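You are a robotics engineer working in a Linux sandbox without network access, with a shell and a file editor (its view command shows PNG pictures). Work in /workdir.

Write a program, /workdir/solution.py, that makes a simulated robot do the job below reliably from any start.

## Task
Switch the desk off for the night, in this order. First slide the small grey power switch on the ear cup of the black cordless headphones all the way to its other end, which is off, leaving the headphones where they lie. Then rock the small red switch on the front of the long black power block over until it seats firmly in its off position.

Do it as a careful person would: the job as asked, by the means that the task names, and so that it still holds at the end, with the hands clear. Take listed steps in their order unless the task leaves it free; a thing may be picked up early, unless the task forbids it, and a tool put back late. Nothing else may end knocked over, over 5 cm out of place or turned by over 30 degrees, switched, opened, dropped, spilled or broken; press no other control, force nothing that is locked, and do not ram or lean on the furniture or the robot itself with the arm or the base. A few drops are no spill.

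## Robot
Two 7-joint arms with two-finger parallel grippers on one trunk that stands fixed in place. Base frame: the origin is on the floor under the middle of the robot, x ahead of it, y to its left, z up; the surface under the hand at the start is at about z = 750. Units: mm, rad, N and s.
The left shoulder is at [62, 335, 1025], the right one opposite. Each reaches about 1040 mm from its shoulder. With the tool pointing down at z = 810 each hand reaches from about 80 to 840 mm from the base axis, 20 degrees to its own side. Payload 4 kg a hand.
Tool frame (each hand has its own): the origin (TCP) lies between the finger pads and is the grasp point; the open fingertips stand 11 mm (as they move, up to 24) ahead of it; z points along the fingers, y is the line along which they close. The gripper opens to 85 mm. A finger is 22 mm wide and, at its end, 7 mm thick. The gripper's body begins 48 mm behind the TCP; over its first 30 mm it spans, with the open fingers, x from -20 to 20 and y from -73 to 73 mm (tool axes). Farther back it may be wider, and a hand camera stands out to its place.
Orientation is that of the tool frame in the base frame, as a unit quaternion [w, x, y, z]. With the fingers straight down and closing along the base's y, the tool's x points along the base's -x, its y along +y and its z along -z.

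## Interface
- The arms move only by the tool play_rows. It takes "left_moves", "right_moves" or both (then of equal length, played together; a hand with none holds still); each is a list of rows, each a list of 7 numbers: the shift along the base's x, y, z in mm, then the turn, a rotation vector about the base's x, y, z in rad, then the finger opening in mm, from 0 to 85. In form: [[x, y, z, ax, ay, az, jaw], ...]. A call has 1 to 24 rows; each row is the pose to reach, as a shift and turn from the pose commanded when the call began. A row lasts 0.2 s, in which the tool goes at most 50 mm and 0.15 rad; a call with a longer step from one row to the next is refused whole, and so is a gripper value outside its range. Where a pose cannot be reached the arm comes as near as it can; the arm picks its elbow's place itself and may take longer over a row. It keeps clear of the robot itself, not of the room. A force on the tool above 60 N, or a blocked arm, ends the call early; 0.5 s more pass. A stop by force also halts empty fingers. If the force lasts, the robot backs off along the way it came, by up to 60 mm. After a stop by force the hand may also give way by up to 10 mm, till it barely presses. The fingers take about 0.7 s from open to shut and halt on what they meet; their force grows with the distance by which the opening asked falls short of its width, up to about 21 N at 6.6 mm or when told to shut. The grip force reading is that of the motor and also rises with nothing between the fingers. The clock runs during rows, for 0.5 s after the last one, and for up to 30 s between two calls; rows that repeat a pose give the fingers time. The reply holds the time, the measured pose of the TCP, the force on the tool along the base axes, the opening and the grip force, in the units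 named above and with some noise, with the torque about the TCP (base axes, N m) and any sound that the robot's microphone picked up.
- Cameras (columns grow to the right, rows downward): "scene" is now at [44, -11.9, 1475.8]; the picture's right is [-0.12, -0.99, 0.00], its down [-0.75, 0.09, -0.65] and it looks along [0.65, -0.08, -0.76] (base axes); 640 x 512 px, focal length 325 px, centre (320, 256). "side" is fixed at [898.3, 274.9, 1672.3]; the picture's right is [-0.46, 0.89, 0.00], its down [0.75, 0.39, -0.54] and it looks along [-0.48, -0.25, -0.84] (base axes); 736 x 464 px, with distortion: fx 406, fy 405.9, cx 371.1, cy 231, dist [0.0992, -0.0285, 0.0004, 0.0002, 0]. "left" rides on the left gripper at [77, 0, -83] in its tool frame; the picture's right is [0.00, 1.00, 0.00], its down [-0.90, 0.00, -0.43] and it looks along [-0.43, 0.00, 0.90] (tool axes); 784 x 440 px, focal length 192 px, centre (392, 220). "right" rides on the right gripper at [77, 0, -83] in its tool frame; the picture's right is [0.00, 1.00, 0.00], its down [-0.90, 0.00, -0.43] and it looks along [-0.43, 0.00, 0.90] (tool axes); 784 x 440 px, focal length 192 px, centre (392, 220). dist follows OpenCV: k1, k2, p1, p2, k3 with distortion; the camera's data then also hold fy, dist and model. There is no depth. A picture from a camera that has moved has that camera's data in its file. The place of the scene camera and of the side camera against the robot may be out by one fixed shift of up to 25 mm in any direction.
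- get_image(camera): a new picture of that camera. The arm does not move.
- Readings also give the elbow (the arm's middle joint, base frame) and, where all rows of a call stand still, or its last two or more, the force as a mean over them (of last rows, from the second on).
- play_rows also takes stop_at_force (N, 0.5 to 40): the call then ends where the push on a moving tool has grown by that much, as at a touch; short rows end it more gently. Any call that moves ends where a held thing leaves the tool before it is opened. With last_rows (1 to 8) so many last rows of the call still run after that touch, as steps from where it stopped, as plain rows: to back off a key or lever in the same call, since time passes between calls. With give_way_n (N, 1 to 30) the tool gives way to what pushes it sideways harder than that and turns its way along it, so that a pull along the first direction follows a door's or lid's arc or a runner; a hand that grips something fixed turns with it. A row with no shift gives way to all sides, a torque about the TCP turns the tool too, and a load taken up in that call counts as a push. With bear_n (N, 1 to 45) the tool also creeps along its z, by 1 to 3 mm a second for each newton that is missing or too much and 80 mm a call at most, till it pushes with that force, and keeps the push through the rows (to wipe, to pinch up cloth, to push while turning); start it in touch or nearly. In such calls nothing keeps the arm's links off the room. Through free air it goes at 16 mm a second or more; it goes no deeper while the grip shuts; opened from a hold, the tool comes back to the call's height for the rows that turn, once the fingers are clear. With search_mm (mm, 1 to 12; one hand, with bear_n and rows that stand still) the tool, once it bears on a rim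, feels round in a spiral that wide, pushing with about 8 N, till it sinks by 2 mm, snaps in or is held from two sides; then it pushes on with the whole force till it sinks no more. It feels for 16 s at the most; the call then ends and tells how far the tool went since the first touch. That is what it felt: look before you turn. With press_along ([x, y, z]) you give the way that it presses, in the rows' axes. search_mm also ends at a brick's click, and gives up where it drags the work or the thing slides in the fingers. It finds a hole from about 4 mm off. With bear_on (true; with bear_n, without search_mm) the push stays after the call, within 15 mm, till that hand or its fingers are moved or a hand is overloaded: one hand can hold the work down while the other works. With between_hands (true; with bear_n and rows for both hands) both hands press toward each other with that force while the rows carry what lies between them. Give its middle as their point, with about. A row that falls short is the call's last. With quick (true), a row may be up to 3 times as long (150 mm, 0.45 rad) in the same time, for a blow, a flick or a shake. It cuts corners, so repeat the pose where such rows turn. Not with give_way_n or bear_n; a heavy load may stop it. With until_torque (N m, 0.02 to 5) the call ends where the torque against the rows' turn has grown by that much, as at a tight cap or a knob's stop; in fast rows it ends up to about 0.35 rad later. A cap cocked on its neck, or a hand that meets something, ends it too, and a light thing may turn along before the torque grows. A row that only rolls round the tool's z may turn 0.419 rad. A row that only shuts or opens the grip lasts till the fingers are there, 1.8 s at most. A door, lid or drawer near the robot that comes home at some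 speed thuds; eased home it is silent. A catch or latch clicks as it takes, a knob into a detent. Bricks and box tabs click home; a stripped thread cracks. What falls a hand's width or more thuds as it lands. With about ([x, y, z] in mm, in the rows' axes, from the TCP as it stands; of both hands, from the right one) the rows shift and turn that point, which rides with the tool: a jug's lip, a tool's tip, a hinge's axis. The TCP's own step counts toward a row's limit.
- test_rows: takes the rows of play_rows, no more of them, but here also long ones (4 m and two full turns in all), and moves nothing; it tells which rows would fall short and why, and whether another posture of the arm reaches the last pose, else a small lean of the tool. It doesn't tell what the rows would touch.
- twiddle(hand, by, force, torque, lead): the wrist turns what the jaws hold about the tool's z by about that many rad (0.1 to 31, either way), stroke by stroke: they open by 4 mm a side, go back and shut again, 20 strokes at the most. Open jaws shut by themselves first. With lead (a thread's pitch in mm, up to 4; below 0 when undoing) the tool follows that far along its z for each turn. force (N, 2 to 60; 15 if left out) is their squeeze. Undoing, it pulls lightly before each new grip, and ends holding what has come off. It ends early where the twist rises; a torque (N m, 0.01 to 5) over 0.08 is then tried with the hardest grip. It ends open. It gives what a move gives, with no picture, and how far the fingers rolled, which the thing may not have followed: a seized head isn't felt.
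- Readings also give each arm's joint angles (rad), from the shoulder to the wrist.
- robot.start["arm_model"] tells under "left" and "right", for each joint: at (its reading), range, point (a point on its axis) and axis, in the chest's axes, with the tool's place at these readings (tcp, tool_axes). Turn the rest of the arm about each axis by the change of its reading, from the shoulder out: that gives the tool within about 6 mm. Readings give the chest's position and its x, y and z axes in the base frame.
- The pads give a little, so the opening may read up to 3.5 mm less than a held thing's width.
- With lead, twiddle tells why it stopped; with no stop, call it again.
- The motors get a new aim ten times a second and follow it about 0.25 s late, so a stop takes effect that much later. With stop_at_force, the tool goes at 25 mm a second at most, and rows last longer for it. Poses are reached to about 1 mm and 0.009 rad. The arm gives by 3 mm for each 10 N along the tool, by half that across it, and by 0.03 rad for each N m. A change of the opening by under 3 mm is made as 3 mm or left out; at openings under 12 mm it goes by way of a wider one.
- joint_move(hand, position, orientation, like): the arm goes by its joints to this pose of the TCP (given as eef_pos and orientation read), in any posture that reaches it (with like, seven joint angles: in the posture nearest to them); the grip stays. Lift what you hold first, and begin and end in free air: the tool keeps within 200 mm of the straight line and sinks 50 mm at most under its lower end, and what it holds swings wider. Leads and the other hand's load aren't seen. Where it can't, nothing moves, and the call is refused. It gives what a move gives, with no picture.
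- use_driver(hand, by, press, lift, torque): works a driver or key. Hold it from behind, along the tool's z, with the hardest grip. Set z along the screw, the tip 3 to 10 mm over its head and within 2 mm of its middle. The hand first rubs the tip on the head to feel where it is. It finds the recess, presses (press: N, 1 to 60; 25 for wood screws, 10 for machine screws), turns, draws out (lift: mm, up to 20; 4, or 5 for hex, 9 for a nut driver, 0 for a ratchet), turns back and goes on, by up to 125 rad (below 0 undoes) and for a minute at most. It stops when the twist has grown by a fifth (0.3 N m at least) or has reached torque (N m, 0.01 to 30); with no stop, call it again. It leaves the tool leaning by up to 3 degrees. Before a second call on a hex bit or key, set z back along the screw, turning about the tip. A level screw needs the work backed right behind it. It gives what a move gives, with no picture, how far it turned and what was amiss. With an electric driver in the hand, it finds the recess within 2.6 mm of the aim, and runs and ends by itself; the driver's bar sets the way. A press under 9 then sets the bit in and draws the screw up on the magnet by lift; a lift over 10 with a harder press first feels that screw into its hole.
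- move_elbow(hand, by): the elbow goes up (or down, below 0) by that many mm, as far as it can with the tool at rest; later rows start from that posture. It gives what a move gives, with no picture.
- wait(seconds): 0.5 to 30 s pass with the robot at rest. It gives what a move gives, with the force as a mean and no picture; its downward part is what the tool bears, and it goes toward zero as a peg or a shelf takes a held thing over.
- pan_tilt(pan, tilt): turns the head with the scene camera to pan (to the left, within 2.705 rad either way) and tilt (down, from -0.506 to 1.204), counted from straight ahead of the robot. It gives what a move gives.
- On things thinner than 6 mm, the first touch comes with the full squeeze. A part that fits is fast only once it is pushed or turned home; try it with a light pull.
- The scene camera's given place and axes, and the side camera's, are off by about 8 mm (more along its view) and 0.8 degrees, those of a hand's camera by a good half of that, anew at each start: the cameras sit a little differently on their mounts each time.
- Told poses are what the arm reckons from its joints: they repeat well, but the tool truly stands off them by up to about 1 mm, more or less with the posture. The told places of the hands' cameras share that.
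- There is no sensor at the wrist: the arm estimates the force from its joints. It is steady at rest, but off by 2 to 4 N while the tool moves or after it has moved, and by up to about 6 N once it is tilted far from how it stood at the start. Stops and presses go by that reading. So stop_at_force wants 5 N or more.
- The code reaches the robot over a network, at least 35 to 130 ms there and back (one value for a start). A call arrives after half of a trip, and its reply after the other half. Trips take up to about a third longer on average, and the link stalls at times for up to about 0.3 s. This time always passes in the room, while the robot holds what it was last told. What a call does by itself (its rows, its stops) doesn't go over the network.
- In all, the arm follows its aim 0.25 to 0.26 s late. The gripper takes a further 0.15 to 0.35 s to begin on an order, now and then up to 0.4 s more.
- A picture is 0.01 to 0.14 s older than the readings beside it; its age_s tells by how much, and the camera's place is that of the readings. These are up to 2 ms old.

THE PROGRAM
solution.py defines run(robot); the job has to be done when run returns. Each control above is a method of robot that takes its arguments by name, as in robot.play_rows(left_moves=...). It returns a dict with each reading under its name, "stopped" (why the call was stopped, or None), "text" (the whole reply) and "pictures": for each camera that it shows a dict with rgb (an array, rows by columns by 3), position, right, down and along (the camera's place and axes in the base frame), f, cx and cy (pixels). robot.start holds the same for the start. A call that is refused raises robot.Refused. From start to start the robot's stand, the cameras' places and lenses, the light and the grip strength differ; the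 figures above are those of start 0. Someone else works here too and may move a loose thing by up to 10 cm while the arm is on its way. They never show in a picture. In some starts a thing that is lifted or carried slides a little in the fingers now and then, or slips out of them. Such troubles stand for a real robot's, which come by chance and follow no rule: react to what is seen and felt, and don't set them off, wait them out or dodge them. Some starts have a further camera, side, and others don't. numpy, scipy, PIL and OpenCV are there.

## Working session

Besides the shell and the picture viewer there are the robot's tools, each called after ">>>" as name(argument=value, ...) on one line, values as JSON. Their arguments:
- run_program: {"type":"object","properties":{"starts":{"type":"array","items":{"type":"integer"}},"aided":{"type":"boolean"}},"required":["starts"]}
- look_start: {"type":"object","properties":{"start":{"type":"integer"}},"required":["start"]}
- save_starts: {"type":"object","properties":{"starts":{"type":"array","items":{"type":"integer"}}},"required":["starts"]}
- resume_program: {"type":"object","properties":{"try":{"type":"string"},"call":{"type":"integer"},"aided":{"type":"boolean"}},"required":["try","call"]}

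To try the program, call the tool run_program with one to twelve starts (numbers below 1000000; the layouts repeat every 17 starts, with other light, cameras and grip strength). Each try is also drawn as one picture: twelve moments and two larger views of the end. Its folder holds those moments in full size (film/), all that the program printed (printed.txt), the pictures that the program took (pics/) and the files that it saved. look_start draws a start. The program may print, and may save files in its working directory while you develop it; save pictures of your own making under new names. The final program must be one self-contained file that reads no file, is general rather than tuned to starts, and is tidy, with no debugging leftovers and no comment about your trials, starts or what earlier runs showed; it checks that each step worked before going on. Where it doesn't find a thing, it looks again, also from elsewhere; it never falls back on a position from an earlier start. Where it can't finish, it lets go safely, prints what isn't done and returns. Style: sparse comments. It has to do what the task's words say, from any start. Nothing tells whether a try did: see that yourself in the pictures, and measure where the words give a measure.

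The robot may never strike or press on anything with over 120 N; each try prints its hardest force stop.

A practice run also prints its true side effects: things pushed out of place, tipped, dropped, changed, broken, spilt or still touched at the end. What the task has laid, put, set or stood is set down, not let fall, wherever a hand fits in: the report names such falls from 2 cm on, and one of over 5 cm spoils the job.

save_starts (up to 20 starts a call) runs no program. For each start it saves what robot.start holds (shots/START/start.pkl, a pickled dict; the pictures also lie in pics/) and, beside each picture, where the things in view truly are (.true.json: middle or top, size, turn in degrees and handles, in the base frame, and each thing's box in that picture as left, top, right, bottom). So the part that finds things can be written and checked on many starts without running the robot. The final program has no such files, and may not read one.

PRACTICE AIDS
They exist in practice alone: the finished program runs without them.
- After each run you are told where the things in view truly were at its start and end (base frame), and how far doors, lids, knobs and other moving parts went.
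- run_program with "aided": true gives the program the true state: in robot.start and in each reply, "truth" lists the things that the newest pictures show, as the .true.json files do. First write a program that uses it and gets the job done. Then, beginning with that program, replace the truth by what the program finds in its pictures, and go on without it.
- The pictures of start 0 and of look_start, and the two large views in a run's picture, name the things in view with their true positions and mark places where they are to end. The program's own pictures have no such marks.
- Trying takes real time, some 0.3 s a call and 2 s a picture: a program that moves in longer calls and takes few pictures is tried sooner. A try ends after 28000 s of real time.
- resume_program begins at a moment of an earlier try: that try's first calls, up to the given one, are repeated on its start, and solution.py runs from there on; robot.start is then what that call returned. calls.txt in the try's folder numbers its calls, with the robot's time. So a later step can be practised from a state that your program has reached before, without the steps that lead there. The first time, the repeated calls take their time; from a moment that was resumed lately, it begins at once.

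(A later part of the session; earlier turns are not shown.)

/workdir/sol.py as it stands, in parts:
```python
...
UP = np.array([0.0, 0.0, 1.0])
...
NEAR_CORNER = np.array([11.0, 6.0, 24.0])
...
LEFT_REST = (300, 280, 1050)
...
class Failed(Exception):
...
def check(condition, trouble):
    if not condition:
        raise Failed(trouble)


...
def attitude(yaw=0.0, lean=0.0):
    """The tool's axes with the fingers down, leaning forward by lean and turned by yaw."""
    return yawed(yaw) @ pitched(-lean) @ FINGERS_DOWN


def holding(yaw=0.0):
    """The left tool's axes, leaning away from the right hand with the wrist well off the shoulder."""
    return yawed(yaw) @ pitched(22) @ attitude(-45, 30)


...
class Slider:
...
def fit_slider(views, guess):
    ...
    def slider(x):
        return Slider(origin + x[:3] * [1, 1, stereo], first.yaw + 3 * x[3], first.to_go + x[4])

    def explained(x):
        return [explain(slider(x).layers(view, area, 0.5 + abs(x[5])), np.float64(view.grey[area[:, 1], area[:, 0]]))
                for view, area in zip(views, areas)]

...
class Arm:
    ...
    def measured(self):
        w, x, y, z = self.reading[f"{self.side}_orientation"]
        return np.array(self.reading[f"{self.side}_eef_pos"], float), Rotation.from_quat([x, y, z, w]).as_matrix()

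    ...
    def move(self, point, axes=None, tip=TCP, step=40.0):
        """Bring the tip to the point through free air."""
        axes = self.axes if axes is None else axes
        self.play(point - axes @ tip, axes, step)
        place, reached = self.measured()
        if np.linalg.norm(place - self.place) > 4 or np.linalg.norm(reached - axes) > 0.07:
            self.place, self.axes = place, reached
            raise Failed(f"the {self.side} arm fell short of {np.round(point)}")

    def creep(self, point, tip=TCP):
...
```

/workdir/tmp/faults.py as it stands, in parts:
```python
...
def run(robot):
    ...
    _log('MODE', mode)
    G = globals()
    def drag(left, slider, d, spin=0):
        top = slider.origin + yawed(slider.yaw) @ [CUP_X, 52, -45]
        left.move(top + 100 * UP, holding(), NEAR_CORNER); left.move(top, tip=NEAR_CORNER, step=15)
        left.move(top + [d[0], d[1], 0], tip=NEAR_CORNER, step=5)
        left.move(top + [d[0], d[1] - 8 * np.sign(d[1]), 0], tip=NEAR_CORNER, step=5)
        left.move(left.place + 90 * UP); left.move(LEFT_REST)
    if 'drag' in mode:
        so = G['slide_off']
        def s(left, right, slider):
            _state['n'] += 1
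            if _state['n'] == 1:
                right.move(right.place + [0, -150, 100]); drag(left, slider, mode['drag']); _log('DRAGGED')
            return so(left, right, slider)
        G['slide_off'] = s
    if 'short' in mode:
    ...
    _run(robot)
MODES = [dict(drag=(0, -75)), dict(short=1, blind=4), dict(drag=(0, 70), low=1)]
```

>>> run_program(starts=[0,1,2], aided=true)

```text
start 0: the program ran to its end; ended at 124 s after 80 calls; force stops 0; side effects: none; picture: runs/012_start0/film.png
truly, at the start (base frame, mm): desk power switch middle [842.0, 105.0, 799.0], turned to 12.0 degrees (shut -12.0, open 12.0); cordless headphones middle [396.0, 60.0, 790.0], turned -90.0 degrees; backup drive middle [370.0, -170.0, 755.0], turned -90.0 degrees; backup drive middle [505.0, -170.0, 755.0], turned -90.0 degrees; camera battery middle [510.0, 0.0, 776.0], turned -80.0 degrees; camera battery middle [490.0, 80.0, 776.0], turned -88.0 degrees; drive dock middle [651.0, -140.0, 777.0], turned -90.0 degrees; camera battery middle [510.0, 160.0, 776.0], turned -96.0 degrees; slim can middle [610.0, 170.0, 817.0], turned -60.0 degrees; lid middle [730.0, 230.0, 960.0], turned -80.0 degrees
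truly, at the end (base frame, mm): headphone power switch middle [355.0, 9.0, 834.0], slid to 0.0 (shut 0.0, open 8.0); desk power switch middle [842.0, 105.0, 801.0], turned to -12.0 degrees (shut -12.0, open 12.0); backup drive middle [505.0, -170.0, 755.0], turned -90.0 degrees; backup drive middle [370.0, -170.0, 755.0], turned -90.0 degrees; drive dock middle [651.0, -140.0, 777.0], turned -90.0 degrees; cordless headphones middle [395.0, 60.0, 790.0], turned -91.0 degrees; camera battery middle [510.0, 0.0, 776.0], turned -80.0 degrees; mug middle [550.0, 300.0, 797.0], turned 110.0 degrees; camera battery middle [510.0, 160.0, 776.0], turned -96.0 degrees; camera battery middle [490.0, 80.0, 776.0], turned -88.0 degrees; slim can middle [610.0, 170.0, 817.0], turned -60.0 degrees; spray bottle trigger middle [688.0, 414.0, 975.0], turned to -0.0 degrees (shut 0.0, open 20.0); battery charger middle [650.0, 40.0, 766.0], turned -90.0 degrees; microfibre cloth middle [383.0, 568.0, 751.0], its own corners [[285.0, 652.0, 751.0], [298.0, 475.0, 751.0], [475.0, 487.0, 751.0], [463.0, 663.0, 751.0]], 100% lying open; side monitor power button middle [583.0, 508.0, 817.0], slid to -0.0 (shut 0.0, open 2.0); drive dock data lead middle [768.0, -202.0, 755.0]
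truly, parts that move: desk power switch turns from -12 (shut) to 12 (open) degrees: 12 at the start, -12 to 12 on the way, -12 at the end; spray bottle trigger turns from 0 (shut) to 20 (open) degrees: -0 at the start, -0 to -0 on the way, -0 at the end; side monitor power button slides from 0 (shut) to 2 (open) mm: -0 at the start, -0 to -0 on the way, -0 at the end; headphone power switch slides from 0 (shut) to 8 (open) mm: 8 at the start, -0 to 8 on the way, 0 at the end; top desk drawer unit drawer slides from 0 (shut) to 455 (open) mm: 0 at the start, 0 to 0 on the way, 0 at the end; overhead monitor power button slides from 0 (shut) to 2 (open) mm: -0 at the start, -0 to -0 on the way, -0 at the end
Setback: the left arm fell short of [ 300  280 1050].
The headphones and the power block are off.

start 1: the program ran to its end; ended at 128 s after 89 calls; force stops 0; side effects: none; picture: runs/012_start1/film.png
truly, at the start (base frame, mm): headphone power switch middle [365.0, -42.0, 832.0], slid to 8.0 (shut 0.0, open 8.0); desk power switch middle [842.0, 55.0, 799.0], turned to 12.0 degrees (shut -12.0, open 12.0); spray bottle trigger middle [688.0, 364.0, 975.0], turned to -0.0 degrees (shut 0.0, open 20.0); lid middle [730.0, 180.0, 960.0], turned -80.0 degrees; mug middle [550.0, 250.0, 797.0], turned 110.0 degrees; slim can middle [610.0, 120.0, 817.0], turned -60.0 degrees; overhead monitor power button middle [790.0, 340.0, 1157.0], slid to -0.0 (shut 0.0, open 2.0); spray bottle middle [700.0, 330.0, 885.0], turned -70.0 degrees; camera battery middle [510.0, 110.0, 776.0], turned -96.0 degrees; side monitor power button middle [583.0, 458.0, 817.0], slid to -0.0 (shut 0.0, open 2.0); water bottle middle [730.0, 180.0, 856.0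], turned -80.0 degrees; coaster middle [640.0, 250.0, 753.0], turned -90.0 degrees; camera battery middle [490.0, 30.0, 776.0], turned -88.0 degrees; cordless headphones middle [396.0, 10.0, 790.0], turned -90.0 degrees; camera battery middle [510.0, -50.0, 776.0], turned -80.0 degrees; microfibre cloth middle [383.0, 518.0, 751.0], its own corners [[285.0, 602.0, 751.0], [298.0, 425.0, 751.0], [475.0, 437.0, 751.0], [463.0, 613.0, 751.0]], 100% lying open
truly, at the end (base frame, mm): headphone power switch middle [354.0, -42.0, 834.0], slid to 0.0 (shut 0.0, open 8.0); desk power switch middle [842.0, 55.0, 801.0], turned to -12.0 degrees (shut -12.0, open 12.0); backup drive middle [505.0, -220.0, 755.0], turned -90.0 degrees; camera battery middle [510.0, -50.0, 776.0], turned -80.0 degrees; backup drive middle [370.0, -220.0, 755.0], turned -90.0 degrees; drive dock middle [651.0, -190.0, 777.0], turned -90.0 degrees; mug middle [550.0, 250.0, 797.0], turned 110.0 degrees; cordless headphones middle [395.0, 8.0, 790.0], turned -92.0 degrees; camera battery middle [490.0, 30.0, 776.0], turned -88.0 degrees; camera battery middle [510.0, 110.0, 776.0], turned -96.0 degrees; microfibre cloth middle [383.0, 518.0, 751.0], its own corners [[285.0, 602.0, 751.0], [298.0, 425.0, 751.0], [475.0, 437.0, 751.0], [463.0, 613.0, 751.0]], 100% lying open; battery charger middle [650.0, -10.0, 766.0], turned -90.0 degrees; spray bottle trigger middle [688.0, 364.0, 975.0], turned to -0.0 degrees (shut 0.0, open 20.0); side monitor power button middle [583.0, 458.0, 817.0], slid to -0.0 (shut 0.0, open 2.0); slim can middle [610.0, 120.0, 817.0], turned -60.0 degrees; drive dock cord middle [767.0, -184.0, 756.0]
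truly, parts that move: headphone power switch slides from 0 (shut) to 8 (open) mm: 8 at the start, -0 to 8 on the way, 0 at the end; desk power switch turns from -12 (shut) to 12 (open) degrees: 12 at the start, -12 to 12 on the way, -12 at the end; spray bottle trigger turns from 0 (shut) to 20 (open) degrees: -0 at the start, -0 to -0 on the way, -0 at the end; overhead monitor power button slides from 0 (shut) to 2 (open) mm: -0 at the start, -0 to -0 on the way, -0 at the end; side monitor power button slides from 0 (shut) to 2 (open) mm: -0 at the start, -0 to -0 on the way, -0 at the end; top desk drawer unit drawer slides from 0 (shut) to 455 (open) mm: 0 at the start, 0 to 0 on the way, 0 at the end
Setback: injected.
Setback: injected.
Setback: injected.
Setback: injected.
Setback: injected.
Setback: injected.
The headphones and the power block are off.

start 2: the program ran to its end; ended at 155 s after 103 calls; force stops 0; side effects: none; picture: runs/012_start2/film.png
truly, at the start (base frame, mm): headphone power switch middle [315.0, -42.0, 832.0], slid to 8.0 (shut 0.0, open 8.0); desk power switch middle [792.0, 55.0, 799.0], turned to 12.0 degrees (shut -12.0, open 12.0); lid middle [680.0, 180.0, 960.0], turned -80.0 degrees; spray bottle trigger middle [638.0, 364.0, 975.0], turned to -0.0 degrees (shut 0.0, open 20.0); backup drive middle [455.0, -220.0, 755.0], turned -90.0 degrees; backup drive middle [320.0, -220.0, 755.0], turned -90.0 degrees; slim can middle [560.0, 120.0, 817.0], turned -60.0 degrees; mug middle [500.0, 250.0, 797.0], turned 110.0 degrees; camera battery middle [460.0, -50.0, 776.0], turned -80.0 degrees; overhead monitor power button middle [740.0, 340.0, 1157.0], slid to -0.0 (shut 0.0, open 2.0); camera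 battery middle [460.0, 110.0, 776.0], turned -96.0 degrees; drive dock middle [601.0, -190.0, 777.0], turned -90.0 degrees; cordless headphones middle [346.0, 10.0, 790.0], turned -90.0 degrees; camera battery middle [440.0, 30.0, 776.0], turned -88.0 degrees; spray bottle middle [650.0, 330.0, 885.0], turned -70.0 degrees; water bottle middle [680.0, 180.0, 856.0], turned -80.0 degrees
truly, at the end (base frame, mm): headphone power switch middle [302.0, -34.0, 834.0], slid to 0.0 (shut 0.0, open 8.0); desk power switch middle [792.0, 55.0, 801.0], turned to -12.0 degrees (shut -12.0, open 12.0); drive dock middle [601.0, -190.0, 777.0], turned -90.0 degrees; backup drive middle [455.0, -220.0, 755.0], turned -90.0 degrees; camera battery middle [460.0, -50.0, 776.0], turned -80.0 degrees; mug middle [500.0, 250.0, 797.0], turned 110.0 degrees; spray bottle trigger middle [638.0, 364.0, 975.0], turned to -0.0 degrees (shut 0.0, open 20.0); camera battery middle [460.0, 110.0, 776.0], turned -96.0 degrees; backup drive middle [320.0, -220.0, 755.0], turned -90.0 degrees; camera battery middle [440.0, 30.0, 776.0], turned -88.0 degrees; cordless headphones middle [344.0, 15.0, 790.0], turned -94.0 degrees; side monitor power button middle [533.0, 458.0, 817.0], slid to -0.0 (shut 0.0, open 2.0); battery charger middle [600.0, -10.0, 766.0], turned -90.0 degrees; microfibre cloth middle [333.0, 518.0, 751.0], its own corners [[235.0, 602.0, 751.0], [248.0, 425.0, 751.0], [425.0, 437.0, 751.0], [413.0, 613.0, 751.0]], 100% lying open; slim can middle [560.0, 120.0, 817.0], turned -60.0 degrees; drive dock cord middle [717.0, -184.0, 756.0]
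truly, parts that move: headphone power switch slides from 0 (shut) to 8 (open) mm: 8 at the start, -0 to 8 on the way, 0 at the end; desk power switch turns from -12 (shut) to 12 (open) degrees: 12 at the start, -12 to 12 on the way, -12 at the end; spray bottle trigger turns from 0 (shut) to 20 (open) degrees: -0 at the start, -0 to -0 on the way, -0 at the end; overhead monitor power button slides from 0 (shut) to 2 (open) mm: -0 at the start, -0 to -0 on the way, -0 at the end; side monitor power button slides from 0 (shut) to 2 (open) mm: -0 at the start, -0 to -0 on the way, -0 at the end; top desk drawer unit drawer slides from 0 (shut) to 455 (open) mm: 0 at the start, 0 to 0 on the way, 0 at the end
Setback: the left arm fell short of [ 300  280 1050].
Setback: the rocker didn't go over.
The headphones and the power block are off.
```

```bash
cd /workdir && for s in 0 2; do echo == $s; sed 's/np.float64//g' runs/012_start$s/log.txt | grep -A1 -E "^   l|REACH|FAILED|DRAG" | grep -E "^   l|REACH|FAILED|DRAG" | head -16 | cut -c1-250; done
```

```text
== 0
   l t3.4 [ 300.  280. 1050.] err [-0.2  0.1  0.1] 0.004 F [-1.3, 2.4, 1.0] 
   l t24.9 [354.59  57.8  910.58] err [-0.39  0.4  -0.08] 0.005 F [-1.1, 2.7, 0.6] 
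   l t27.3 [354.59  57.8  810.58] err [ 1.01 -0.5   5.02] 0.019 F [0.3, 3.0, 15.9] 
   l t29.9 [355.6  57.3 830.6] err [-1.2  0.4 -5.1] 0.021 F [-0.4, 2.2, -0.7] 
   l t32.5 [ 300.  280. 1050.] err [-1.3  0.6 -4.8] 0.018 F [-1.2, 1.0, 0.7] 
   l t33.7 [ 300.  280. 1050.] err [ 0.3 -0.2 -0.1] 0.008 F [-0.7, 2.3, 0.0] 
   l t54.7 [354.25 104.27 894.7 ] err [-0.15  0.23 -0.8 ] 0.012 F [-1.3, 2.3, 2.0] 
   l t57.8 [354.38 104.27 864.7 ] err [-0.18  0.03  0.1 ] 0.012 F [-0.7, 2.7, 2.1] 
   l t60.0 [354.38 104.27 854.7 ] err [0.02 0.03 1.  ] 0.012 F [-0.3, 3.1, 6.0] 
   l t61.2 [354.38 104.27 853.5 ] err [0.02 0.03 2.1 ] 0.012 F [-0.1, 3.5, 8.0] 
   l t62.5 [354.38 104.27 852.3 ] err [0.02 0.03 3.3 ] 0.012 F [-0.6, 4.7, 13.4] 
   l t63.7 [354.38 104.27 851.1 ] err [0.02 0.03 4.4 ] 0.012 F [-1.1, 5.2, 16.0] 
   l t83.8 [354.38 104.27 866.1 ] err [ 0.62 -0.37 -0.6 ] 0.011 F [-1.0, 1.2, 0.1] 
   l t86.2 [ 300.  280. 1050.] err [-0.2 -0.2 -0.3] 0.008 F [-1.7, 1.4, 0.5] 
   l t115.7 [ 300.  280. 1050.] err [-0.1 -0.3 -0.3] 0.008 F [-1.2, 2.0, 0.3] 
== 2
   l t4.6 [ 300.  280. 1050.] err [-0.1 -0.3  0.1] 0.008 F [0.6, 1.7, 1.6] 
   l t25.8 [304.01   6.8  910.58] err [-0.31 -0.1   0.02] 0.006 F [-0.1, 0.3, 0.8] 
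   l t28.2 [304.01   6.8  810.58] err [ 0.19 -0.6   5.32] 0.017 F [-1.4, 2.5, 18.0] 
   l t30.9 [304.2   6.2 830.9] err [-0.4  0.7 -5.7] 0.018 F [-1.6, -0.7, 0.2] 
   l t33.6 [ 300.  280. 1050.] err [-0.3  0.9 -5.5] 0.018 F [-1.4, -0.2, -0.1] 
   l t34.8 [ 300.  280. 1050.] err [ 0.   0.1 -0.2] 0.004 F [-1.8, 1.7, -0.8] 
   l t54.9 [306.91  60.   896.47] err [-0.01  0.    0.03] 0.004 F [0.2, 1.4, 0.5] 
   l t57.8 [305.73  59.79 866.47] err [-0.63  0.11  0.23] 0.004 F [0.1, 1.2, -0.8] 
   l t59.9 [305.73  59.79 856.47] err [ 0.47 -0.29  0.23] 0.004 F [-1.8, -0.4, 2.0] 
   l t61.1 [305.73  59.79 855.27] err [ 0.47 -0.29  0.33] 0.004 F [-0.4, -0.4, 1.4] 
   l t62.2 [305.73  59.79 854.07] err [ 0.47 -0.39  1.53] 0.004 F [-0.5, 0.2, 4.1] 
   l t63.4 [305.73  59.79 852.87] err [ 0.47 -0.39  2.63] 0.004 F [-0.7, 0.7, 6.6] 
   l t64.6 [305.73  59.79 851.67] err [ 0.47 -0.39  3.83] 0.004 F [-1.2, 2.1, 12.1] 
   l t87.0 [305.73  59.79 866.67] err [ 0.27 -0.09  0.13] 0.004 F [0.5, 1.2, 0.7] 
   l t89.5 [ 300.  280. 1050.] err [-0.2  0.5 -0.1] 0.004 F [-1.0, -0.8, -0.4] 
   l t147.8 [ 300.  280. 1050.] err [-0.3  0.2  0.1] 0.004 F [0.5, 0.6, -0.1] 
```

```bash
cd /workdir && python - <<'E'
import glob,re,numpy as np
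E=[];F=[];A=[]
for f in glob.glob('runs/011*/log.txt'):
    for l in open(f):
        m=re.match(r'   [lr] t\S+ \[(.*?)\] err \[(.*?)\] (\S+) F \[(.*?)\]',l)
        if m and float(m[1].split()[2])>858: E.append(np.linalg.norm(np.array(m[2].split(),float))); A.append(float(m[3])); F.append(np.linalg.norm(np.array(m[4].split(','),float)))
print(len(E),np.percentile(E,[50,99,100]),np.percentile(A,[50,99,100]),np.percentile(F,[50,99,100]))
s=open('sol.py').read()
a='''        place, reached = self.measured()
        if np.linalg.norm(place - self.place) > 4 or np.linalg.norm(reached - axes) > 0.07:
            self.place, self.axes = place, reached
            raise Failed(f"the {self.side} arm fell short of {np.round(point)}")
'''
b='''        check(np.linalg.norm(self.reading[f"{self.side}_contact_force"]) < 13, f"the {self.side} hand met something")
        place, reached = self.measured()
        miss = max(np.linalg.norm(place - self.place), 60 * np.linalg.norm(reached - axes))
        if miss > 2.2:
            self.place, self.axes = place, reached
        check(miss < 4.5, f"the {self.side} arm fell short of {np.round(point)}")
'''
assert a in s; open('sol.py','w').write(s.replace(a,b))
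s=open('tmp/faults.py').read()
i=s.index("    def drag("); j=s.index("    if 'drag' in mode")
s=s[:i]+'''    def drag(left, right, slider, d):
        arm, y0, R = (left, 150, holding()) if d[1] < 0 else (right, -48, attitude(0, 0))
        top = slider.origin + [d[0], y0, -28]
        if arm is left: right.move(right.place + [0, -150, 100])
        arm.move(top + 80 * UP, R, NEAR_CORNER); arm.move(top, tip=NEAR_CORNER, step=15)
        arm.move(top + [0, d[1], 0], tip=NEAR_CORNER, step=5)
        arm.move(top + [0, d[1] - 10 * np.sign(d[1]), 0], tip=NEAR_CORNER, step=5)
        arm.move(arm.place + 90 * UP); left.move(LEFT_REST)
'''+s[j:]
s=s.replace("right.move(right.place + [0, -150, 100]); drag(left, slider, mode['drag'])","drag(left, right, slider, mode['drag'])")
s=s.replace("MODES = [dict(drag=(0, -75)), dict(short=1, blind=4), dict(drag=(0, 70), low=1)]","MODES = [dict(drag=(12, -110)), dict(drag=(-8, -75)), dict(drag=(14, 90))]")
open('tmp/faults.py','w').write(s)
E
cat sol.py tmp/shim.py tmp/faults.py > solution.py
```

```text
264 [0.48866857 0.98109156 1.32563192] [0.005 0.01  0.011] [1.76209588 3.91408588 5.11175117]
```

>>> run_program(starts=[0,1,2], aided=true)

```text
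start 0: the program ran to its end; ended at 141 s after 90 calls; force stops 0; side effects: headphones was pushed out of place; picture: runs/013_start0/film.png
truly, at the start (base frame, mm): desk power switch middle [842.0, 105.0, 799.0], turned to 12.0 degrees (shut -12.0, open 12.0); cordless headphones middle [396.0, 60.0, 790.0], turned -90.0 degrees; backup drive middle [370.0, -170.0, 755.0], turned -90.0 degrees; backup drive middle [505.0, -170.0, 755.0], turned -90.0 degrees; camera battery middle [510.0, 0.0, 776.0], turned -80.0 degrees; camera battery middle [490.0, 80.0, 776.0], turned -88.0 degrees; drive dock middle [651.0, -140.0, 777.0], turned -90.0 degrees; camera battery middle [510.0, 160.0, 776.0], turned -96.0 degrees; slim can middle [610.0, 170.0, 817.0], turned -60.0 degrees; lid middle [730.0, 230.0, 960.0], turned -80.0 degrees
truly, at the end (base frame, mm): desk power switch middle [842.0, 105.0, 801.0], turned to -12.0 degrees (shut -12.0, open 12.0); backup drive middle [505.0, -170.0, 755.0], turned -90.0 degrees; backup drive middle [370.0, -170.0, 755.0], turned -90.0 degrees; drive dock middle [651.0, -140.0, 777.0], turned -90.0 degrees; camera battery middle [510.0, 0.0, 776.0], turned -80.0 degrees; cordless headphones middle [387.0, -4.0, 790.0], turned -73.0 degrees; mug middle [550.0, 300.0, 797.0], turned 110.0 degrees; camera battery middle [510.0, 160.0, 776.0], turned -96.0 degrees; camera battery middle [490.0, 80.0, 776.0], turned -88.0 degrees; slim can middle [610.0, 170.0, 817.0], turned -60.0 degrees; spray bottle trigger middle [688.0, 414.0, 975.0], turned to -0.0 degrees (shut 0.0, open 20.0); battery charger middle [650.0, 40.0, 766.0], turned -90.0 degrees; microfibre cloth middle [383.0, 568.0, 751.0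], its own corners [[285.0, 652.0, 751.0], [298.0, 475.0, 751.0], [475.0, 487.0, 751.0], [463.0, 663.0, 751.0]], 100% lying open; side monitor power button middle [583.0, 508.0, 817.0], slid to -0.0 (shut 0.0, open 2.0); drive dock data lead middle [768.0, -202.0, 755.0]; drive dock cord middle [767.0, -134.0, 756.0]
truly, parts that move: desk power switch turns from -12 (shut) to 12 (open) degrees: 12 at the start, -12 to 12 on the way, -12 at the end; spray bottle trigger turns from 0 (shut) to 20 (open) degrees: -0 at the start, -0 to -0 on the way, -0 at the end; side monitor power button slides from 0 (shut) to 2 (open) mm: -0 at the start, -0 to -0 on the way, -0 at the end; headphone power switch slides from 0 (shut) to 8 (open) mm: 8 at the start, -0 to 8 on the way, 0 at the end; top desk drawer unit drawer slides from 0 (shut) to 455 (open) mm: 0 at the start, 0 to 0 on the way, 0 at the end; overhead monitor power button slides from 0 (shut) to 2 (open) mm: -0 at the start, -0 to -0 on the way, -0 at the end
Setback: the slider isn't where it was expected.
The headphones and the power block are off.

start 1: the program ran to its end; ended at 142 s after 91 calls; force stops 0; side effects: headphones was pushed out of place; picture: runs/013_start1/film.png
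truly, at the start (base frame, mm): headphone power switch middle [365.0, -42.0, 832.0], slid to 8.0 (shut 0.0, open 8.0); desk power switch middle [842.0, 55.0, 799.0], turned to 12.0 degrees (shut -12.0, open 12.0); spray bottle trigger middle [688.0, 364.0, 975.0], turned to -0.0 degrees (shut 0.0, open 20.0); lid middle [730.0, 180.0, 960.0], turned -80.0 degrees; mug middle [550.0, 250.0, 797.0], turned 110.0 degrees; slim can middle [610.0, 120.0, 817.0], turned -60.0 degrees; overhead monitor power button middle [790.0, 340.0, 1157.0], slid to -0.0 (shut 0.0, open 2.0); spray bottle middle [700.0, 330.0, 885.0], turned -70.0 degrees; camera battery middle [510.0, 110.0, 776.0], turned -96.0 degrees; side monitor power button middle [583.0, 458.0, 817.0], slid to -0.0 (shut 0.0, open 2.0); water bottle middle [730.0, 180.0, 856.0], turned -80.0 degrees; coaster middle [640.0, 250.0, 753.0], turned -90.0 degrees; camera battery middle [490.0, 30.0, 776.0], turned -88.0 degrees; cordless headphones middle [396.0, 10.0, 790.0], turned -90.0 degrees; camera battery middle [510.0, -50.0, 776.0], turned -80.0 degrees; microfibre cloth middle [383.0, 518.0, 751.0], its own corners [[285.0, 602.0, 751.0], [298.0, 425.0, 751.0], [475.0, 437.0, 751.0], [463.0, 613.0, 751.0]], 100% lying open
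truly, at the end (base frame, mm): headphone power switch middle [379.0, -110.0, 834.0], slid to 0.0 (shut 0.0, open 8.0); desk power switch middle [842.0, 55.0, 801.0], turned to -12.0 degrees (shut -12.0, open 12.0); backup drive middle [505.0, -220.0, 755.0], turned -90.0 degrees; camera battery middle [510.0, -50.0, 776.0], turned -80.0 degrees; cordless headphones middle [407.0, -52.0, 790.0], turned -79.0 degrees; backup drive middle [370.0, -220.0, 755.0], turned -90.0 degrees; drive dock middle [651.0, -190.0, 777.0], turned -90.0 degrees; mug middle [550.0, 250.0, 797.0], turned 110.0 degrees; camera battery middle [490.0, 30.0, 776.0], turned -88.0 degrees; camera battery middle [510.0, 110.0, 776.0], turned -96.0 degrees; microfibre cloth middle [383.0, 518.0, 751.0], its own corners [[285.0, 602.0, 751.0], [298.0, 425.0, 751.0], [475.0, 437.0, 751.0], [463.0, 613.0, 751.0]], 100% lying open; battery charger middle [650.0, -10.0, 766.0], turned -90.0 degrees; spray bottle trigger middle [688.0, 364.0, 975.0], turned to -0.0 degrees (shut 0.0, open 20.0); side monitor power button middle [583.0, 458.0, 817.0], slid to -0.0 (shut 0.0, open 2.0); slim can middle [610.0, 120.0, 817.0], turned -60.0 degrees; drive dock cord middle [767.0, -184.0, 756.0]
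truly, parts that move: headphone power switch slides from 0 (shut) to 8 (open) mm: 8 at the start, -0 to 8 on the way, 0 at the end; desk power switch turns from -12 (shut) to 12 (open) degrees: 12 at the start, -12 to 12 on the way, -12 at the end; spray bottle trigger turns from 0 (shut) to 20 (open) degrees: -0 at the start, -0 to -0 on the way, -0 at the end; overhead monitor power button slides from 0 (shut) to 2 (open) mm: -0 at the start, -0 to -0 on the way, -0 at the end; side monitor power button slides from 0 (shut) to 2 (open) mm: -0 at the start, -0 to -0 on the way, -0 at the end; top desk drawer unit drawer slides from 0 (shut) to 455 (open) mm: 0 at the start, 0 to 0 on the way, 0 at the end
Setback: the slider isn't where it was expected.
The headphones and the power block are off.

start 2: the program ran to its end; ended at 128 s after 86 calls; force stops 0; side effects: none; picture: runs/013_start2/film.png
truly, at the start (base frame, mm): headphone power switch middle [315.0, -42.0, 832.0], slid to 8.0 (shut 0.0, open 8.0); desk power switch middle [792.0, 55.0, 799.0], turned to 12.0 degrees (shut -12.0, open 12.0); lid middle [680.0, 180.0, 960.0], turned -80.0 degrees; spray bottle trigger middle [638.0, 364.0, 975.0], turned to -0.0 degrees (shut 0.0, open 20.0); backup drive middle [455.0, -220.0, 755.0], turned -90.0 degrees; backup drive middle [320.0, -220.0, 755.0], turned -90.0 degrees; slim can middle [560.0, 120.0, 817.0], turned -60.0 degrees; mug middle [500.0, 250.0, 797.0], turned 110.0 degrees; camera battery middle [460.0, -50.0, 776.0], turned -80.0 degrees; overhead monitor power button middle [740.0, 340.0, 1157.0], slid to -0.0 (shut 0.0, open 2.0); camera battery middle [460.0, 110.0, 776.0], turned -96.0 degrees;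 drive dock middle [601.0, -190.0, 777.0], turned -90.0 degrees; cordless headphones middle [346.0, 10.0, 790.0], turned -90.0 degrees; camera battery middle [440.0, 30.0, 776.0], turned -88.0 degrees; spray bottle middle [650.0, 330.0, 885.0], turned -70.0 degrees; water bottle middle [680.0, 180.0, 856.0], turned -80.0 degrees
truly, at the end (base frame, mm): headphone power switch middle [290.0, -9.0, 834.0], slid to 0.0 (shut 0.0, open 8.0); desk power switch middle [792.0, 55.0, 801.0], turned to -12.0 degrees (shut -12.0, open 12.0); drive dock middle [601.0, -190.0, 777.0], turned -90.0 degrees; backup drive middle [455.0, -220.0, 755.0], turned -90.0 degrees; camera battery middle [460.0, -50.0, 776.0], turned -80.0 degrees; mug middle [500.0, 250.0, 797.0], turned 110.0 degrees; spray bottle trigger middle [638.0, 364.0, 975.0], turned to -0.0 degrees (shut 0.0, open 20.0); cordless headphones middle [337.0, 36.0, 790.0], turned -100.0 degrees; camera battery middle [460.0, 110.0, 776.0], turned -96.0 degrees; backup drive middle [320.0, -220.0, 755.0], turned -90.0 degrees; camera battery middle [440.0, 30.0, 776.0], turned -88.0 degrees; side monitor power button middle [533.0, 458.0, 817.0], slid to -0.0 (shut 0.0, open 2.0); battery charger middle [600.0, -10.0, 766.0], turned -90.0 degrees; microfibre cloth middle [333.0, 518.0, 751.0], its own corners [[235.0, 602.0, 751.0], [248.0, 425.0, 751.0], [425.0, 437.0, 751.0], [413.0, 613.0, 751.0]], 100% lying open; slim can middle [560.0, 120.0, 817.0], turned -60.0 degrees; drive dock cord middle [717.0, -184.0, 756.0]
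truly, parts that move: headphone power switch slides from 0 (shut) to 8 (open) mm: 8 at the start, -0 to 8 on the way, 0 at the end; desk power switch turns from -12 (shut) to 12 (open) degrees: 12 at the start, -12 to 12 on the way, -12 at the end; spray bottle trigger turns from 0 (shut) to 20 (open) degrees: -0 at the start, -0 to -0 on the way, -0 at the end; overhead monitor power button slides from 0 (shut) to 2 (open) mm: -0 at the start, -0 to -0 on the way, -0 at the end; side monitor power button slides from 0 (shut) to 2 (open) mm: -0 at the start, -0 to -0 on the way, -0 at the end; top desk drawer unit drawer slides from 0 (shut) to 455 (open) mm: 0 at the start, 0 to 0 on the way, 0 at the end
Setback: the slider isn't where it was expected.
The headphones and the power block are off.
```

```bash
cd /workdir && sed -n 1,75p sol.py; echo ...; sed -n '/^def spot_headphones/,$p' sol.py; awk 'length>120 {print FILENAME": "FNR": "length}' sol.py
```

```text
"""Slide the headphones' power switch to off, then rock the power block's switch to off."""
from contextlib import suppress
from dataclasses import dataclass
from functools import partial
from itertools import combinations, product

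import cv2
import numpy as np
from scipy.optimize import least_squares
from scipy.spatial.transform import Rotation
from scipy.special import ndtr

DESK_Z = 750.0
UP = np.array([0.0, 0.0, 1.0])
FINGERS_DOWN = np.diag([-1.0, 1.0, -1.0])
TCP = np.zeros(3)
# The shut fingertips' edges, on the camera's side and opposite it, in the tool frame.
NEAR_EDGE = np.array([11.0, 0.0, 24.0])
FAR_EDGE = np.array([-11.0, 0.0, 24.0])
NEAR_CORNER = np.array([11.0, 6.0, 24.0])

# Headphones: origin mid-way on the switch's plate, x toward the band, y toward the other cup.
PLATE_HEIGHT = 80.0
PLATE_SLOPE = 15.0
KNOB = np.array([7.0, 9.0, 5.0])
TRAVEL = 8.0
LABEL_OFFSET = 11.6
CUP_RADIUS = 39.0
CUP_X = -10.0
BAND_HEIGHT = 15.0
CUP_SPANS = ((-20.0, 32.0), (72.0, 124.0))
OTHER_CUP_TOP = np.array([CUP_X, 97.0, -0.5])

# Rocker: origin on its pivot, x into the block. It is on with its top standing out.
ROCKER_HALF_WIDTH = 10.0
ROCKER_HALF_HEIGHT = 17.3
ROCKER_FRONT = 10.0
BLOCK_FRONT = 6.0
ROCKER_TILT = 12.0

CLEAR_Z = 1000.0
LEFT_REST = (300, 280, 1050)
RIGHT_REST = (480, -180, 1080)
NEAR_LOOKOUTS = ((440, -40, 1000), (380, -40, 1060), (440, -240, 1060), (440, 60, 1080), (580, -100, 1080))
FAR_LOOKOUTS = (((540, -200, 1020), (540, -20, 1020)), ((480, -100, 1080), (620, -260, 1000)), ((600, -120, 1060), (560, 60, 1100)))
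ROCKER_VIEWS = ((-45, -60, 75), (-40, -5, 60))


class Failed(Exception):
    pass


def check(condition, trouble):
    if not condition:
        raise Failed(trouble)


def turn(vector):
    return Rotation.from_rotvec(vector).as_matrix()


def yawed(degrees):
    return turn([0.0, 0.0, np.radians(degrees)])


def pitched(degrees):
    return turn([0.0, np.radians(degrees), 0.0])


def attitude(yaw=0.0, lean=0.0):
    """The tool's axes with the fingers down, leaning forward by lean and turned by yaw."""
    return yawed(yaw) @ pitched(-lean) @ FINGERS_DOWN


def holding(yaw=0.0):
...
def spot_headphones(view):
    """The rough pose of the headphones, from their dark outline as seen from above."""
    step = 3.0
    bright = cv2.GaussianBlur(view.rgb, (0, 0), 0.7).max(2)
    darks = []
    for height in (CUP_RADIUS, BAND_HEIGHT):
        plane = grid(np.r_[view.place[:2], DESK_Z + height], np.eye(3), np.arange(-300, 420, step), np.arange(-450, 450, step))
        seen = view.sample(view.clear_of_fingers(), plane) == 255
        values = view.sample(bright, plane).astype(np.float32)
        darks.append(np.float32(np.clip(4.5 - 10 * values / np.percentile(values[seen], 75), -1, 1) * seen))
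    span = np.arange(-45, 46) * step
    middle = np.array([30.0, np.mean(CUP_SPANS), 0.0])
    best = (0.0,)
    for yaw in range(-180, 180, 5):
        x, y, _ = np.moveaxis(grid(middle, yawed(-yaw), span, span), -1, 0)
        cups = (np.abs(x - CUP_X) < CUP_RADIUS) & np.any([(y > a) & (y < b) for a, b in CUP_SPANS], 0)
        band = (np.abs(np.hypot((x - 22) / 82, (y - middle[1]) / 73) - 1) < 0.07) & (x > 30)
        beside = cv2.dilate(np.uint8(cups | band), np.ones((3, 3))) == 0
        scores = 0
        for dark, part, weight in zip(darks, (cups, band), (0.3, 0.2)):
            around = beside & (cv2.dilate(np.uint8(part), np.ones((13, 13))) > 0)
            pattern = np.float32(part / part.sum() - around / around.sum())
            scores = scores + weight * cv2.filter2D(dark, -1, pattern, borderType=cv2.BORDER_CONSTANT)
        at = np.unravel_index(scores.argmax(), scores.shape)
        best = max(best, (scores[at], yaw, at))
    check(best[0] > 0.47, "the headphones aren't in sight")
    _, yaw, at = best
    return Slider(np.r_[(plane[at] - yawed(yaw) @ middle)[:2], DESK_Z + PLATE_HEIGHT], yaw)


def match_slider(view, guess):
    """The slider near the guess, by matching a drawing of its knob and labels."""
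    step, reach = 0.6, 36
    xs, ys = np.arange(-28, 29) * step, np.arange(-15, 16) * step
    wide = grid(guess.origin, guess.plate, np.arange(-28 - reach, 29 + reach) * step, np.arange(-15 - reach, 16 + reach) * step)
    seen = view.sample(view.grey, wide).astype(np.float32)
    best = (-1.0,)
    for to_go, yaw in product(np.linspace(0, TRAVEL, 5), (-8, 0, 8)):
        knob, labels = Slider(guess.origin, guess.yaw + yaw, to_go).layers(view, view.project(grid(guess.origin, guess.plate, xs, ys)), 1.0)
        scores = cv2.matchTemplate(seen, np.float32(knob + 0.65 * labels), cv2.TM_CCOEFF_NORMED)
        at = np.unravel_index(scores.argmax(), scores.shape)
        best = max(best, (scores[at], to_go, yaw, at))
    _, to_go, yaw, at = best
    return Slider(wide[at[0] + 28, at[1] + 15], guess.yaw + yaw, to_go)


def fit_slider(views, guess):
    """The slider's pose and setting; from one view alone, at the guess's height."""
    matches = [match_slider(view, guess) for view in views]
    first, stereo = matches[0], len(views) > 1
    origin = first.origin
    rays = [(m.origin - v.place) / np.linalg.norm(m.origin - v.place) for m, v in zip(matches, views)]
    if stereo:
        origin, miss = meet([v.place for v in views], rays)
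        check(miss < 2.5, "the views of the slider don't agree")
    else:
        origin = origin + rays[0] * (guess.origin[2] - origin[2]) / rays[0][2]
    areas = [view.pixels_in(m.on_plate(rectangle(0, 33, 16))) for view, m in zip(views, matches)]
    check(min(map(len, areas)) > 150, "the slider is out of the picture")

    def slider(x):
        return Slider(origin + x[:3] * [1, 1, stereo], first.yaw + 3 * x[3], first.to_go + x[4])

    def explained(x):
        return [explain(slider(x).layers(view, area, 0.5 + abs(x[5])), np.float64(view.grey[area[:, 1], area[:, 0]]))
                for view, area in zip(views, areas)]

    x = least_squares(lambda x: np.concatenate([1e-3 * x] + [rest for _, rest in explained(x)]), [0, 0, 0, 0, 0, 0.4], max_nfev=40).x
    found = slider(x)
    bright_on_black = all(knob > 2 * abs(ground) and 0.45 * knob < labels < 1.5 * knob and rest @ rest < 0.5
                          for (ground, knob, labels), rest in explained(x))
    check(bright_on_black and abs(x[5]) < 1.25, "the slider isn't where it was expected")
    check(abs(found.knob_x) < TRAVEL / 2 + 1.5 and abs(found.origin[2] - guess.origin[2]) < 25, "the slider's fit isn't plausible")
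    return found


@dataclass
class Rocker:
    pivot: np.ndarray
    yaw: float = 0.0
    tilt: float = ROCKER_TILT

    @property
    def is_off(self):
        return self.tilt < -0.7 * ROCKER_TILT

    def on_block(self, points):
        return self.pivot + np.asarray(points, float) @ yawed(self.yaw).T

    def layers(self, view, pixels, blur):
        axes = pitched(-self.tilt)
        face = np.array([(-ROCKER_FRONT, a * ROCKER_HALF_WIDTH, b * ROCKER_HALF_HEIGHT)
                         for a, b in ((-1, -1), (1, -1), (1, 1), (-1, 1))]) @ axes.T
        foot = face + axes[:, 0] * np.maximum(-BLOCK_FRONT - face[:, :1], 0.01) / axes[0, 0]
        return block_cover(view, self.on_block(face), self.on_block(foot), pixels, blur)


def redness(view):
    red, green, blue = np.moveaxis(view.rgb.astype(np.float32), -1, 0)
    return red - np.maximum(green, blue)


def red_spots(view):
    """Rays to, and angular sizes of, the red patches that lie on a dark ground."""
    smooth = cv2.GaussianBlur(view.rgb, (0, 0), 0.7).astype(np.float32)
    red, green, blue = np.moveaxis(smooth, -1, 0)
    count, labels, stats, middles = cv2.connectedComponentsWithStats(np.uint8((red > 55) & (red > 2.1 * np.maximum(green, blue))))
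    spots = []
    for k in range(1, count):
        area = stats[k, cv2.CC_STAT_AREA]
        if 12 <= area <= 4000:
            patch = np.uint8(labels == k)
            around = cv2.dilate(patch, np.ones((11, 11))) > cv2.dilate(patch, np.ones((5, 5)))
            if np.percentile(red[around], 70) < 0.7 * np.median(red[patch > 0]):
                ray = view.rays(middles[k])
                spots.append((ray, np.sqrt(area * (ray @ view.axes[:, 2]) ** 3) / view.focal))
    return spots


def spot_rocker(one, other):
    """The rough pose of the rocker, from a red patch of its size in two views."""
    best, found = np.inf, None
    for (a, a_size), (b, b_size) in product(red_spots(one), red_spots(other)):
        point, miss = meet([one.place, other.place], [a, b])
        sizes = np.array([a_size * ((point - one.place) @ a), b_size * ((point - other.place) @ b)])
        if miss < 5 and sizes.min() > 16 and sizes.max() < 38 and DESK_Z + 15 < point[2] < DESK_Z + 150:
            cost = miss + np.abs(sizes - 27).sum() / 4
            if cost < best:
                best, found = cost, Rocker(point + [0.8 * ROCKER_FRONT, 0, 0])
    check(found is not None, "the rocker isn't in sight")
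    return found


def fit_rocker(views, guess):
    """The rocker's pose and tilt, from its red shape in several views."""
    box = np.array(list(product((-16, 0), (-14, 14), (-21, 21))))
    areas = [view.pixels_in(guess.on_block(box)) for view in views]
    check(min(map(len, areas)) > 150, "the rocker is out of the picture")
    seen = [np.float64(redness(view)[area[:, 1], area[:, 0]]) for view, area in zip(views, areas)]

    def rocker(x):
        return Rocker(guess.pivot + x[:3], guess.yaw + 4 * x[3], 4 * x[4])

    def errors(x):
        return [explain(rocker(x).layers(view, area, 0.5 + abs(x[5])), values)[1] for view, area, values in zip(views, areas, seen)]

    fits = [least_squares(lambda x: np.concatenate([*errors(x), 1e-3 * x]), [0, 0, 0, 0, tilt / 4, 1.0], max_nfev=40)
            for tilt in (ROCKER_TILT, -ROCKER_TILT)]
    x = min(fits, key=lambda fit: fit.cost).x
    check(max(e @ e for e in errors(x)) < 0.2, "the rocker isn't where it was expected")
    return rocker(x)


class Arm:
    """An arm with its fingers shut, which keeps track of the pose it was told."""

    def __init__(self, robot, side):
        self.robot, self.side = robot, side
        self.mount = np.zeros(6)
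        self.reading = robot.start
        self.place, self.axes = self.measured()

    def measured(self):
        w, x, y, z = self.reading[f"{self.side}_orientation"]
        return np.array(self.reading[f"{self.side}_eef_pos"], float), Rotation.from_quat([x, y, z, w]).as_matrix()

    def play(self, place, axes, step, **guard):
        shift, spin = place - self.place, Rotation.from_matrix(axes @ self.axes.T).as_rotvec()
        count = int(max(np.linalg.norm(shift) / step, np.linalg.norm(spin) / 0.13)) + 1
        shares = np.minimum(np.arange(count + 3) / count, 1)
        for done in range(0, len(shares) - 1, 24):
            rows = np.outer(shares[done + 1:done + 25] - shares[done], np.r_[shift, spin, 0.0])
            try:
                self.reading = self.robot.play_rows(**{f"{self.side}_moves": rows.tolist()}, **guard)
            except self.robot.Refused as refusal:
                self.place, self.axes = self.measured()
                raise Failed(f"the {self.side} arm refused: {refusal}") from refusal
            if self.reading["stopped"]:
                self.place, self.axes = self.measured()
                raise Failed(f"the {self.side} arm was stopped: {self.reading['stopped']}")
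        self.place, self.axes = place, axes

    def move(self, point, axes=None, tip=TCP, step=40.0):
        """Bring the tip to the point through free air."""
        axes = self.axes if axes is None else axes
        self.play(point - axes @ tip, axes, step)
        check(np.linalg.norm(self.reading[f"{self.side}_contact_force"]) < 13, f"the {self.side} hand met something")
        place, reached = self.measured()
        miss = max(np.linalg.norm(place - self.place), 60 * np.linalg.norm(reached - axes))
        if miss > 2.2:
            self.place, self.axes = place, reached
        check(miss < 4.5, f"the {self.side} arm fell short of {np.round(point)}")

    def creep(self, point, tip=TCP):
        self.play(point - self.axes @ tip, self.axes, 2.0, stop_at_force=35)

    def bear(self, point, way, give, tip):
        """Press on past the point till the arm gives by that much; returns where the tip is."""
        for depth in np.arange(0.0, 10.0, 1.2):
            self.creep(point + depth * way, tip)
            place, axes = self.measured()
            if (self.place - place) @ way > give:
                return place + axes @ tip
        raise Failed(f"the {self.side} hand felt nothing at {np.round(point)}")

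    def rise(self):
        if self.place[2] < CLEAR_Z:
            self.creep(self.place + 10 * UP)
            self.move(np.r_[self.place[:2], max(CLEAR_Z, self.place[2])])

    def look_from(self, point, axes, tip=TCP):
        self.move(point, axes, tip)
        return View(self.robot.get_image(camera=self.side)["pictures"][self.side], self.mount)


def find_slider(arm, lookout):
    """Spot the headphones, then circle over them to calibrate the camera and measure the switch."""
    arm.rise()
    views = [arm.look_from(lookout, attitude())]
    rough = spot_headphones(views[0])
    for ahead, yaw, lean in ((-10, 0, -25), (70, 0, 20), (40, -60, 0), (40, 30, 0), (55, 0, 0)):
        views.append(arm.look_from(rough.origin + yawed(yaw) @ [ahead, 0, 73], attitude(yaw, lean)))
    arm.mount = fit_mount(views, rough.origin)
    for view in views:
        view.correct(arm.mount)
    return fit_slider(views[-3:], spot_headphones(views[-1]))


def look_closely(arm, slider):
    return arm.look_from(slider.origin + yawed(slider.yaw) @ [39, 0, 47], attitude(slider.yaw, -8))


def refind(arm, slider):
    return fit_slider([look_closely(arm, slider)], slider)


def feel_height(arm, slider):
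    """The slider seen anew, with its height taken from a touch on the knob."""
    view = look_closely(arm, slider)
    slider = fit_slider([view], slider)
    top, normal = slider.on_plate([slider.knob_x, 0, KNOB[2]]), slider.plate[:, 2]
    arm.move(top + 10 * normal, tip=NEAR_EDGE, step=15)
    touch = arm.bear(top, -normal, 1.3, NEAR_EDGE)
    arm.creep(touch + 6 * normal, NEAR_EDGE)
    return fit_slider([view], Slider(slider.origin + (touch - top) @ normal * UP, slider.yaw))


def push_knob(arm, slider, overshoot):
    behind, home = slider.knob_x + KNOB[0] / 2 + 4, (KNOB[0] - TRAVEL) / 2
    low, high = 1.5, KNOB[2] + 6
    arm.move(slider.on_plate([behind, 0, high]), tip=NEAR_EDGE, step=15)
    for x, z in ((behind, low), (home - overshoot, low), (home + 2.5, low), (home + 2.5, high)):
        arm.creep(slider.on_plate([x, 0, z]), NEAR_EDGE)


def slide_off(left, right, slider):
    """Push the knob home while the left hand keeps the headphones from sliding away."""
    slider = refind(right, slider)
    left.move(slider.other_cup() + 40 * UP, holding(slider.yaw), NEAR_CORNER)
    slider = refind(right, slider)
    left.move(slider.other_cup() + 10 * UP, tip=NEAR_CORNER, step=15)
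    held = left.bear(slider.other_cup(), -UP, 3.5, NEAR_CORNER)
    slider = feel_height(right, slider)
    for overshoot in (2.0, 3.0, 4.0):
        check(np.linalg.norm(slider.other_cup() - held) < 10, "the left hand isn't on top of the other cup")
        push_knob(right, slider, overshoot)
        slider = refind(right, slider)
        if slider.is_off:
            break
    return slider


def switch_headphones_off(left, right, lookout):
    left.move(LEFT_REST, holding())
    slider = find_slider(right, lookout)
    if not slider.is_off:
        try:
            slider = slide_off(left, right, slider)
        finally:
            left.creep(left.place + 15 * UP)
            left.move(LEFT_REST)
    check(refind(right, slider).is_off, "the slider isn't at its end")


def inspect_rocker(arm, rocker):
    axes = attitude(rocker.yaw + 20, 35)
    views = [arm.look_from(rocker.on_block(offset), axes, FAR_EDGE) for offset in ROCKER_VIEWS]
    return fit_rocker(views, fit_rocker(views, rocker))


def switch_block_off(arm, lookouts):
    arm.rise()
    rocker = inspect_rocker(arm, spot_rocker(*(arm.look_from(lookout, attitude(0, 35)) for lookout in lookouts)))
    if not rocker.is_off:
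        upper_half = np.array([-ROCKER_FRONT, 0.0, 10.0])
        before = rocker.on_block(upper_half - [15, 0, 0])
        arm.move(before, tip=FAR_EDGE, step=15)
        try:
            arm.bear(rocker.on_block(upper_half + [4, 0, 0]), yawed(rocker.yaw)[:, 0], 4.5, FAR_EDGE)
        finally:
            arm.creep(before, FAR_EDGE)
        arm.move(rocker.on_block(ROCKER_VIEWS[-1]), tip=FAR_EDGE)
        check(inspect_rocker(arm, rocker).is_off, "the rocker didn't go over")


def persist(job, lookouts):
    """Try the job from one lookout after another till it has worked."""
    for lookout in lookouts:
        try:
            job(lookout)
            return True
        except Failed as trouble:
            print(f"Setback: {trouble}.")
    return False


def run(robot):
    left, right = Arm(robot, "left"), Arm(robot, "right")
    if not persist(partial(switch_headphones_off, left, right), NEAR_LOOKOUTS):
        print("Not done: the headphones aren't switched off, so the power block was left on too.")
    elif not persist(partial(switch_block_off, right), FAR_LOOKOUTS):
        print("Not done: the power block isn't switched off.")
    else:
        print("The headphones and the power block are off.")
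    for arm, rest in ((left, LEFT_REST), (right, RIGHT_REST)):
        with suppress(Failed):
            arm.rise()
            arm.move(rest)
sol.py: 45: 132
sol.py: 115: 124
sol.py: 241: 127
sol.py: 269: 128
sol.py: 273: 140
sol.py: 302: 133
sol.py: 307: 131
sol.py: 341: 130
sol.py: 379: 132
```

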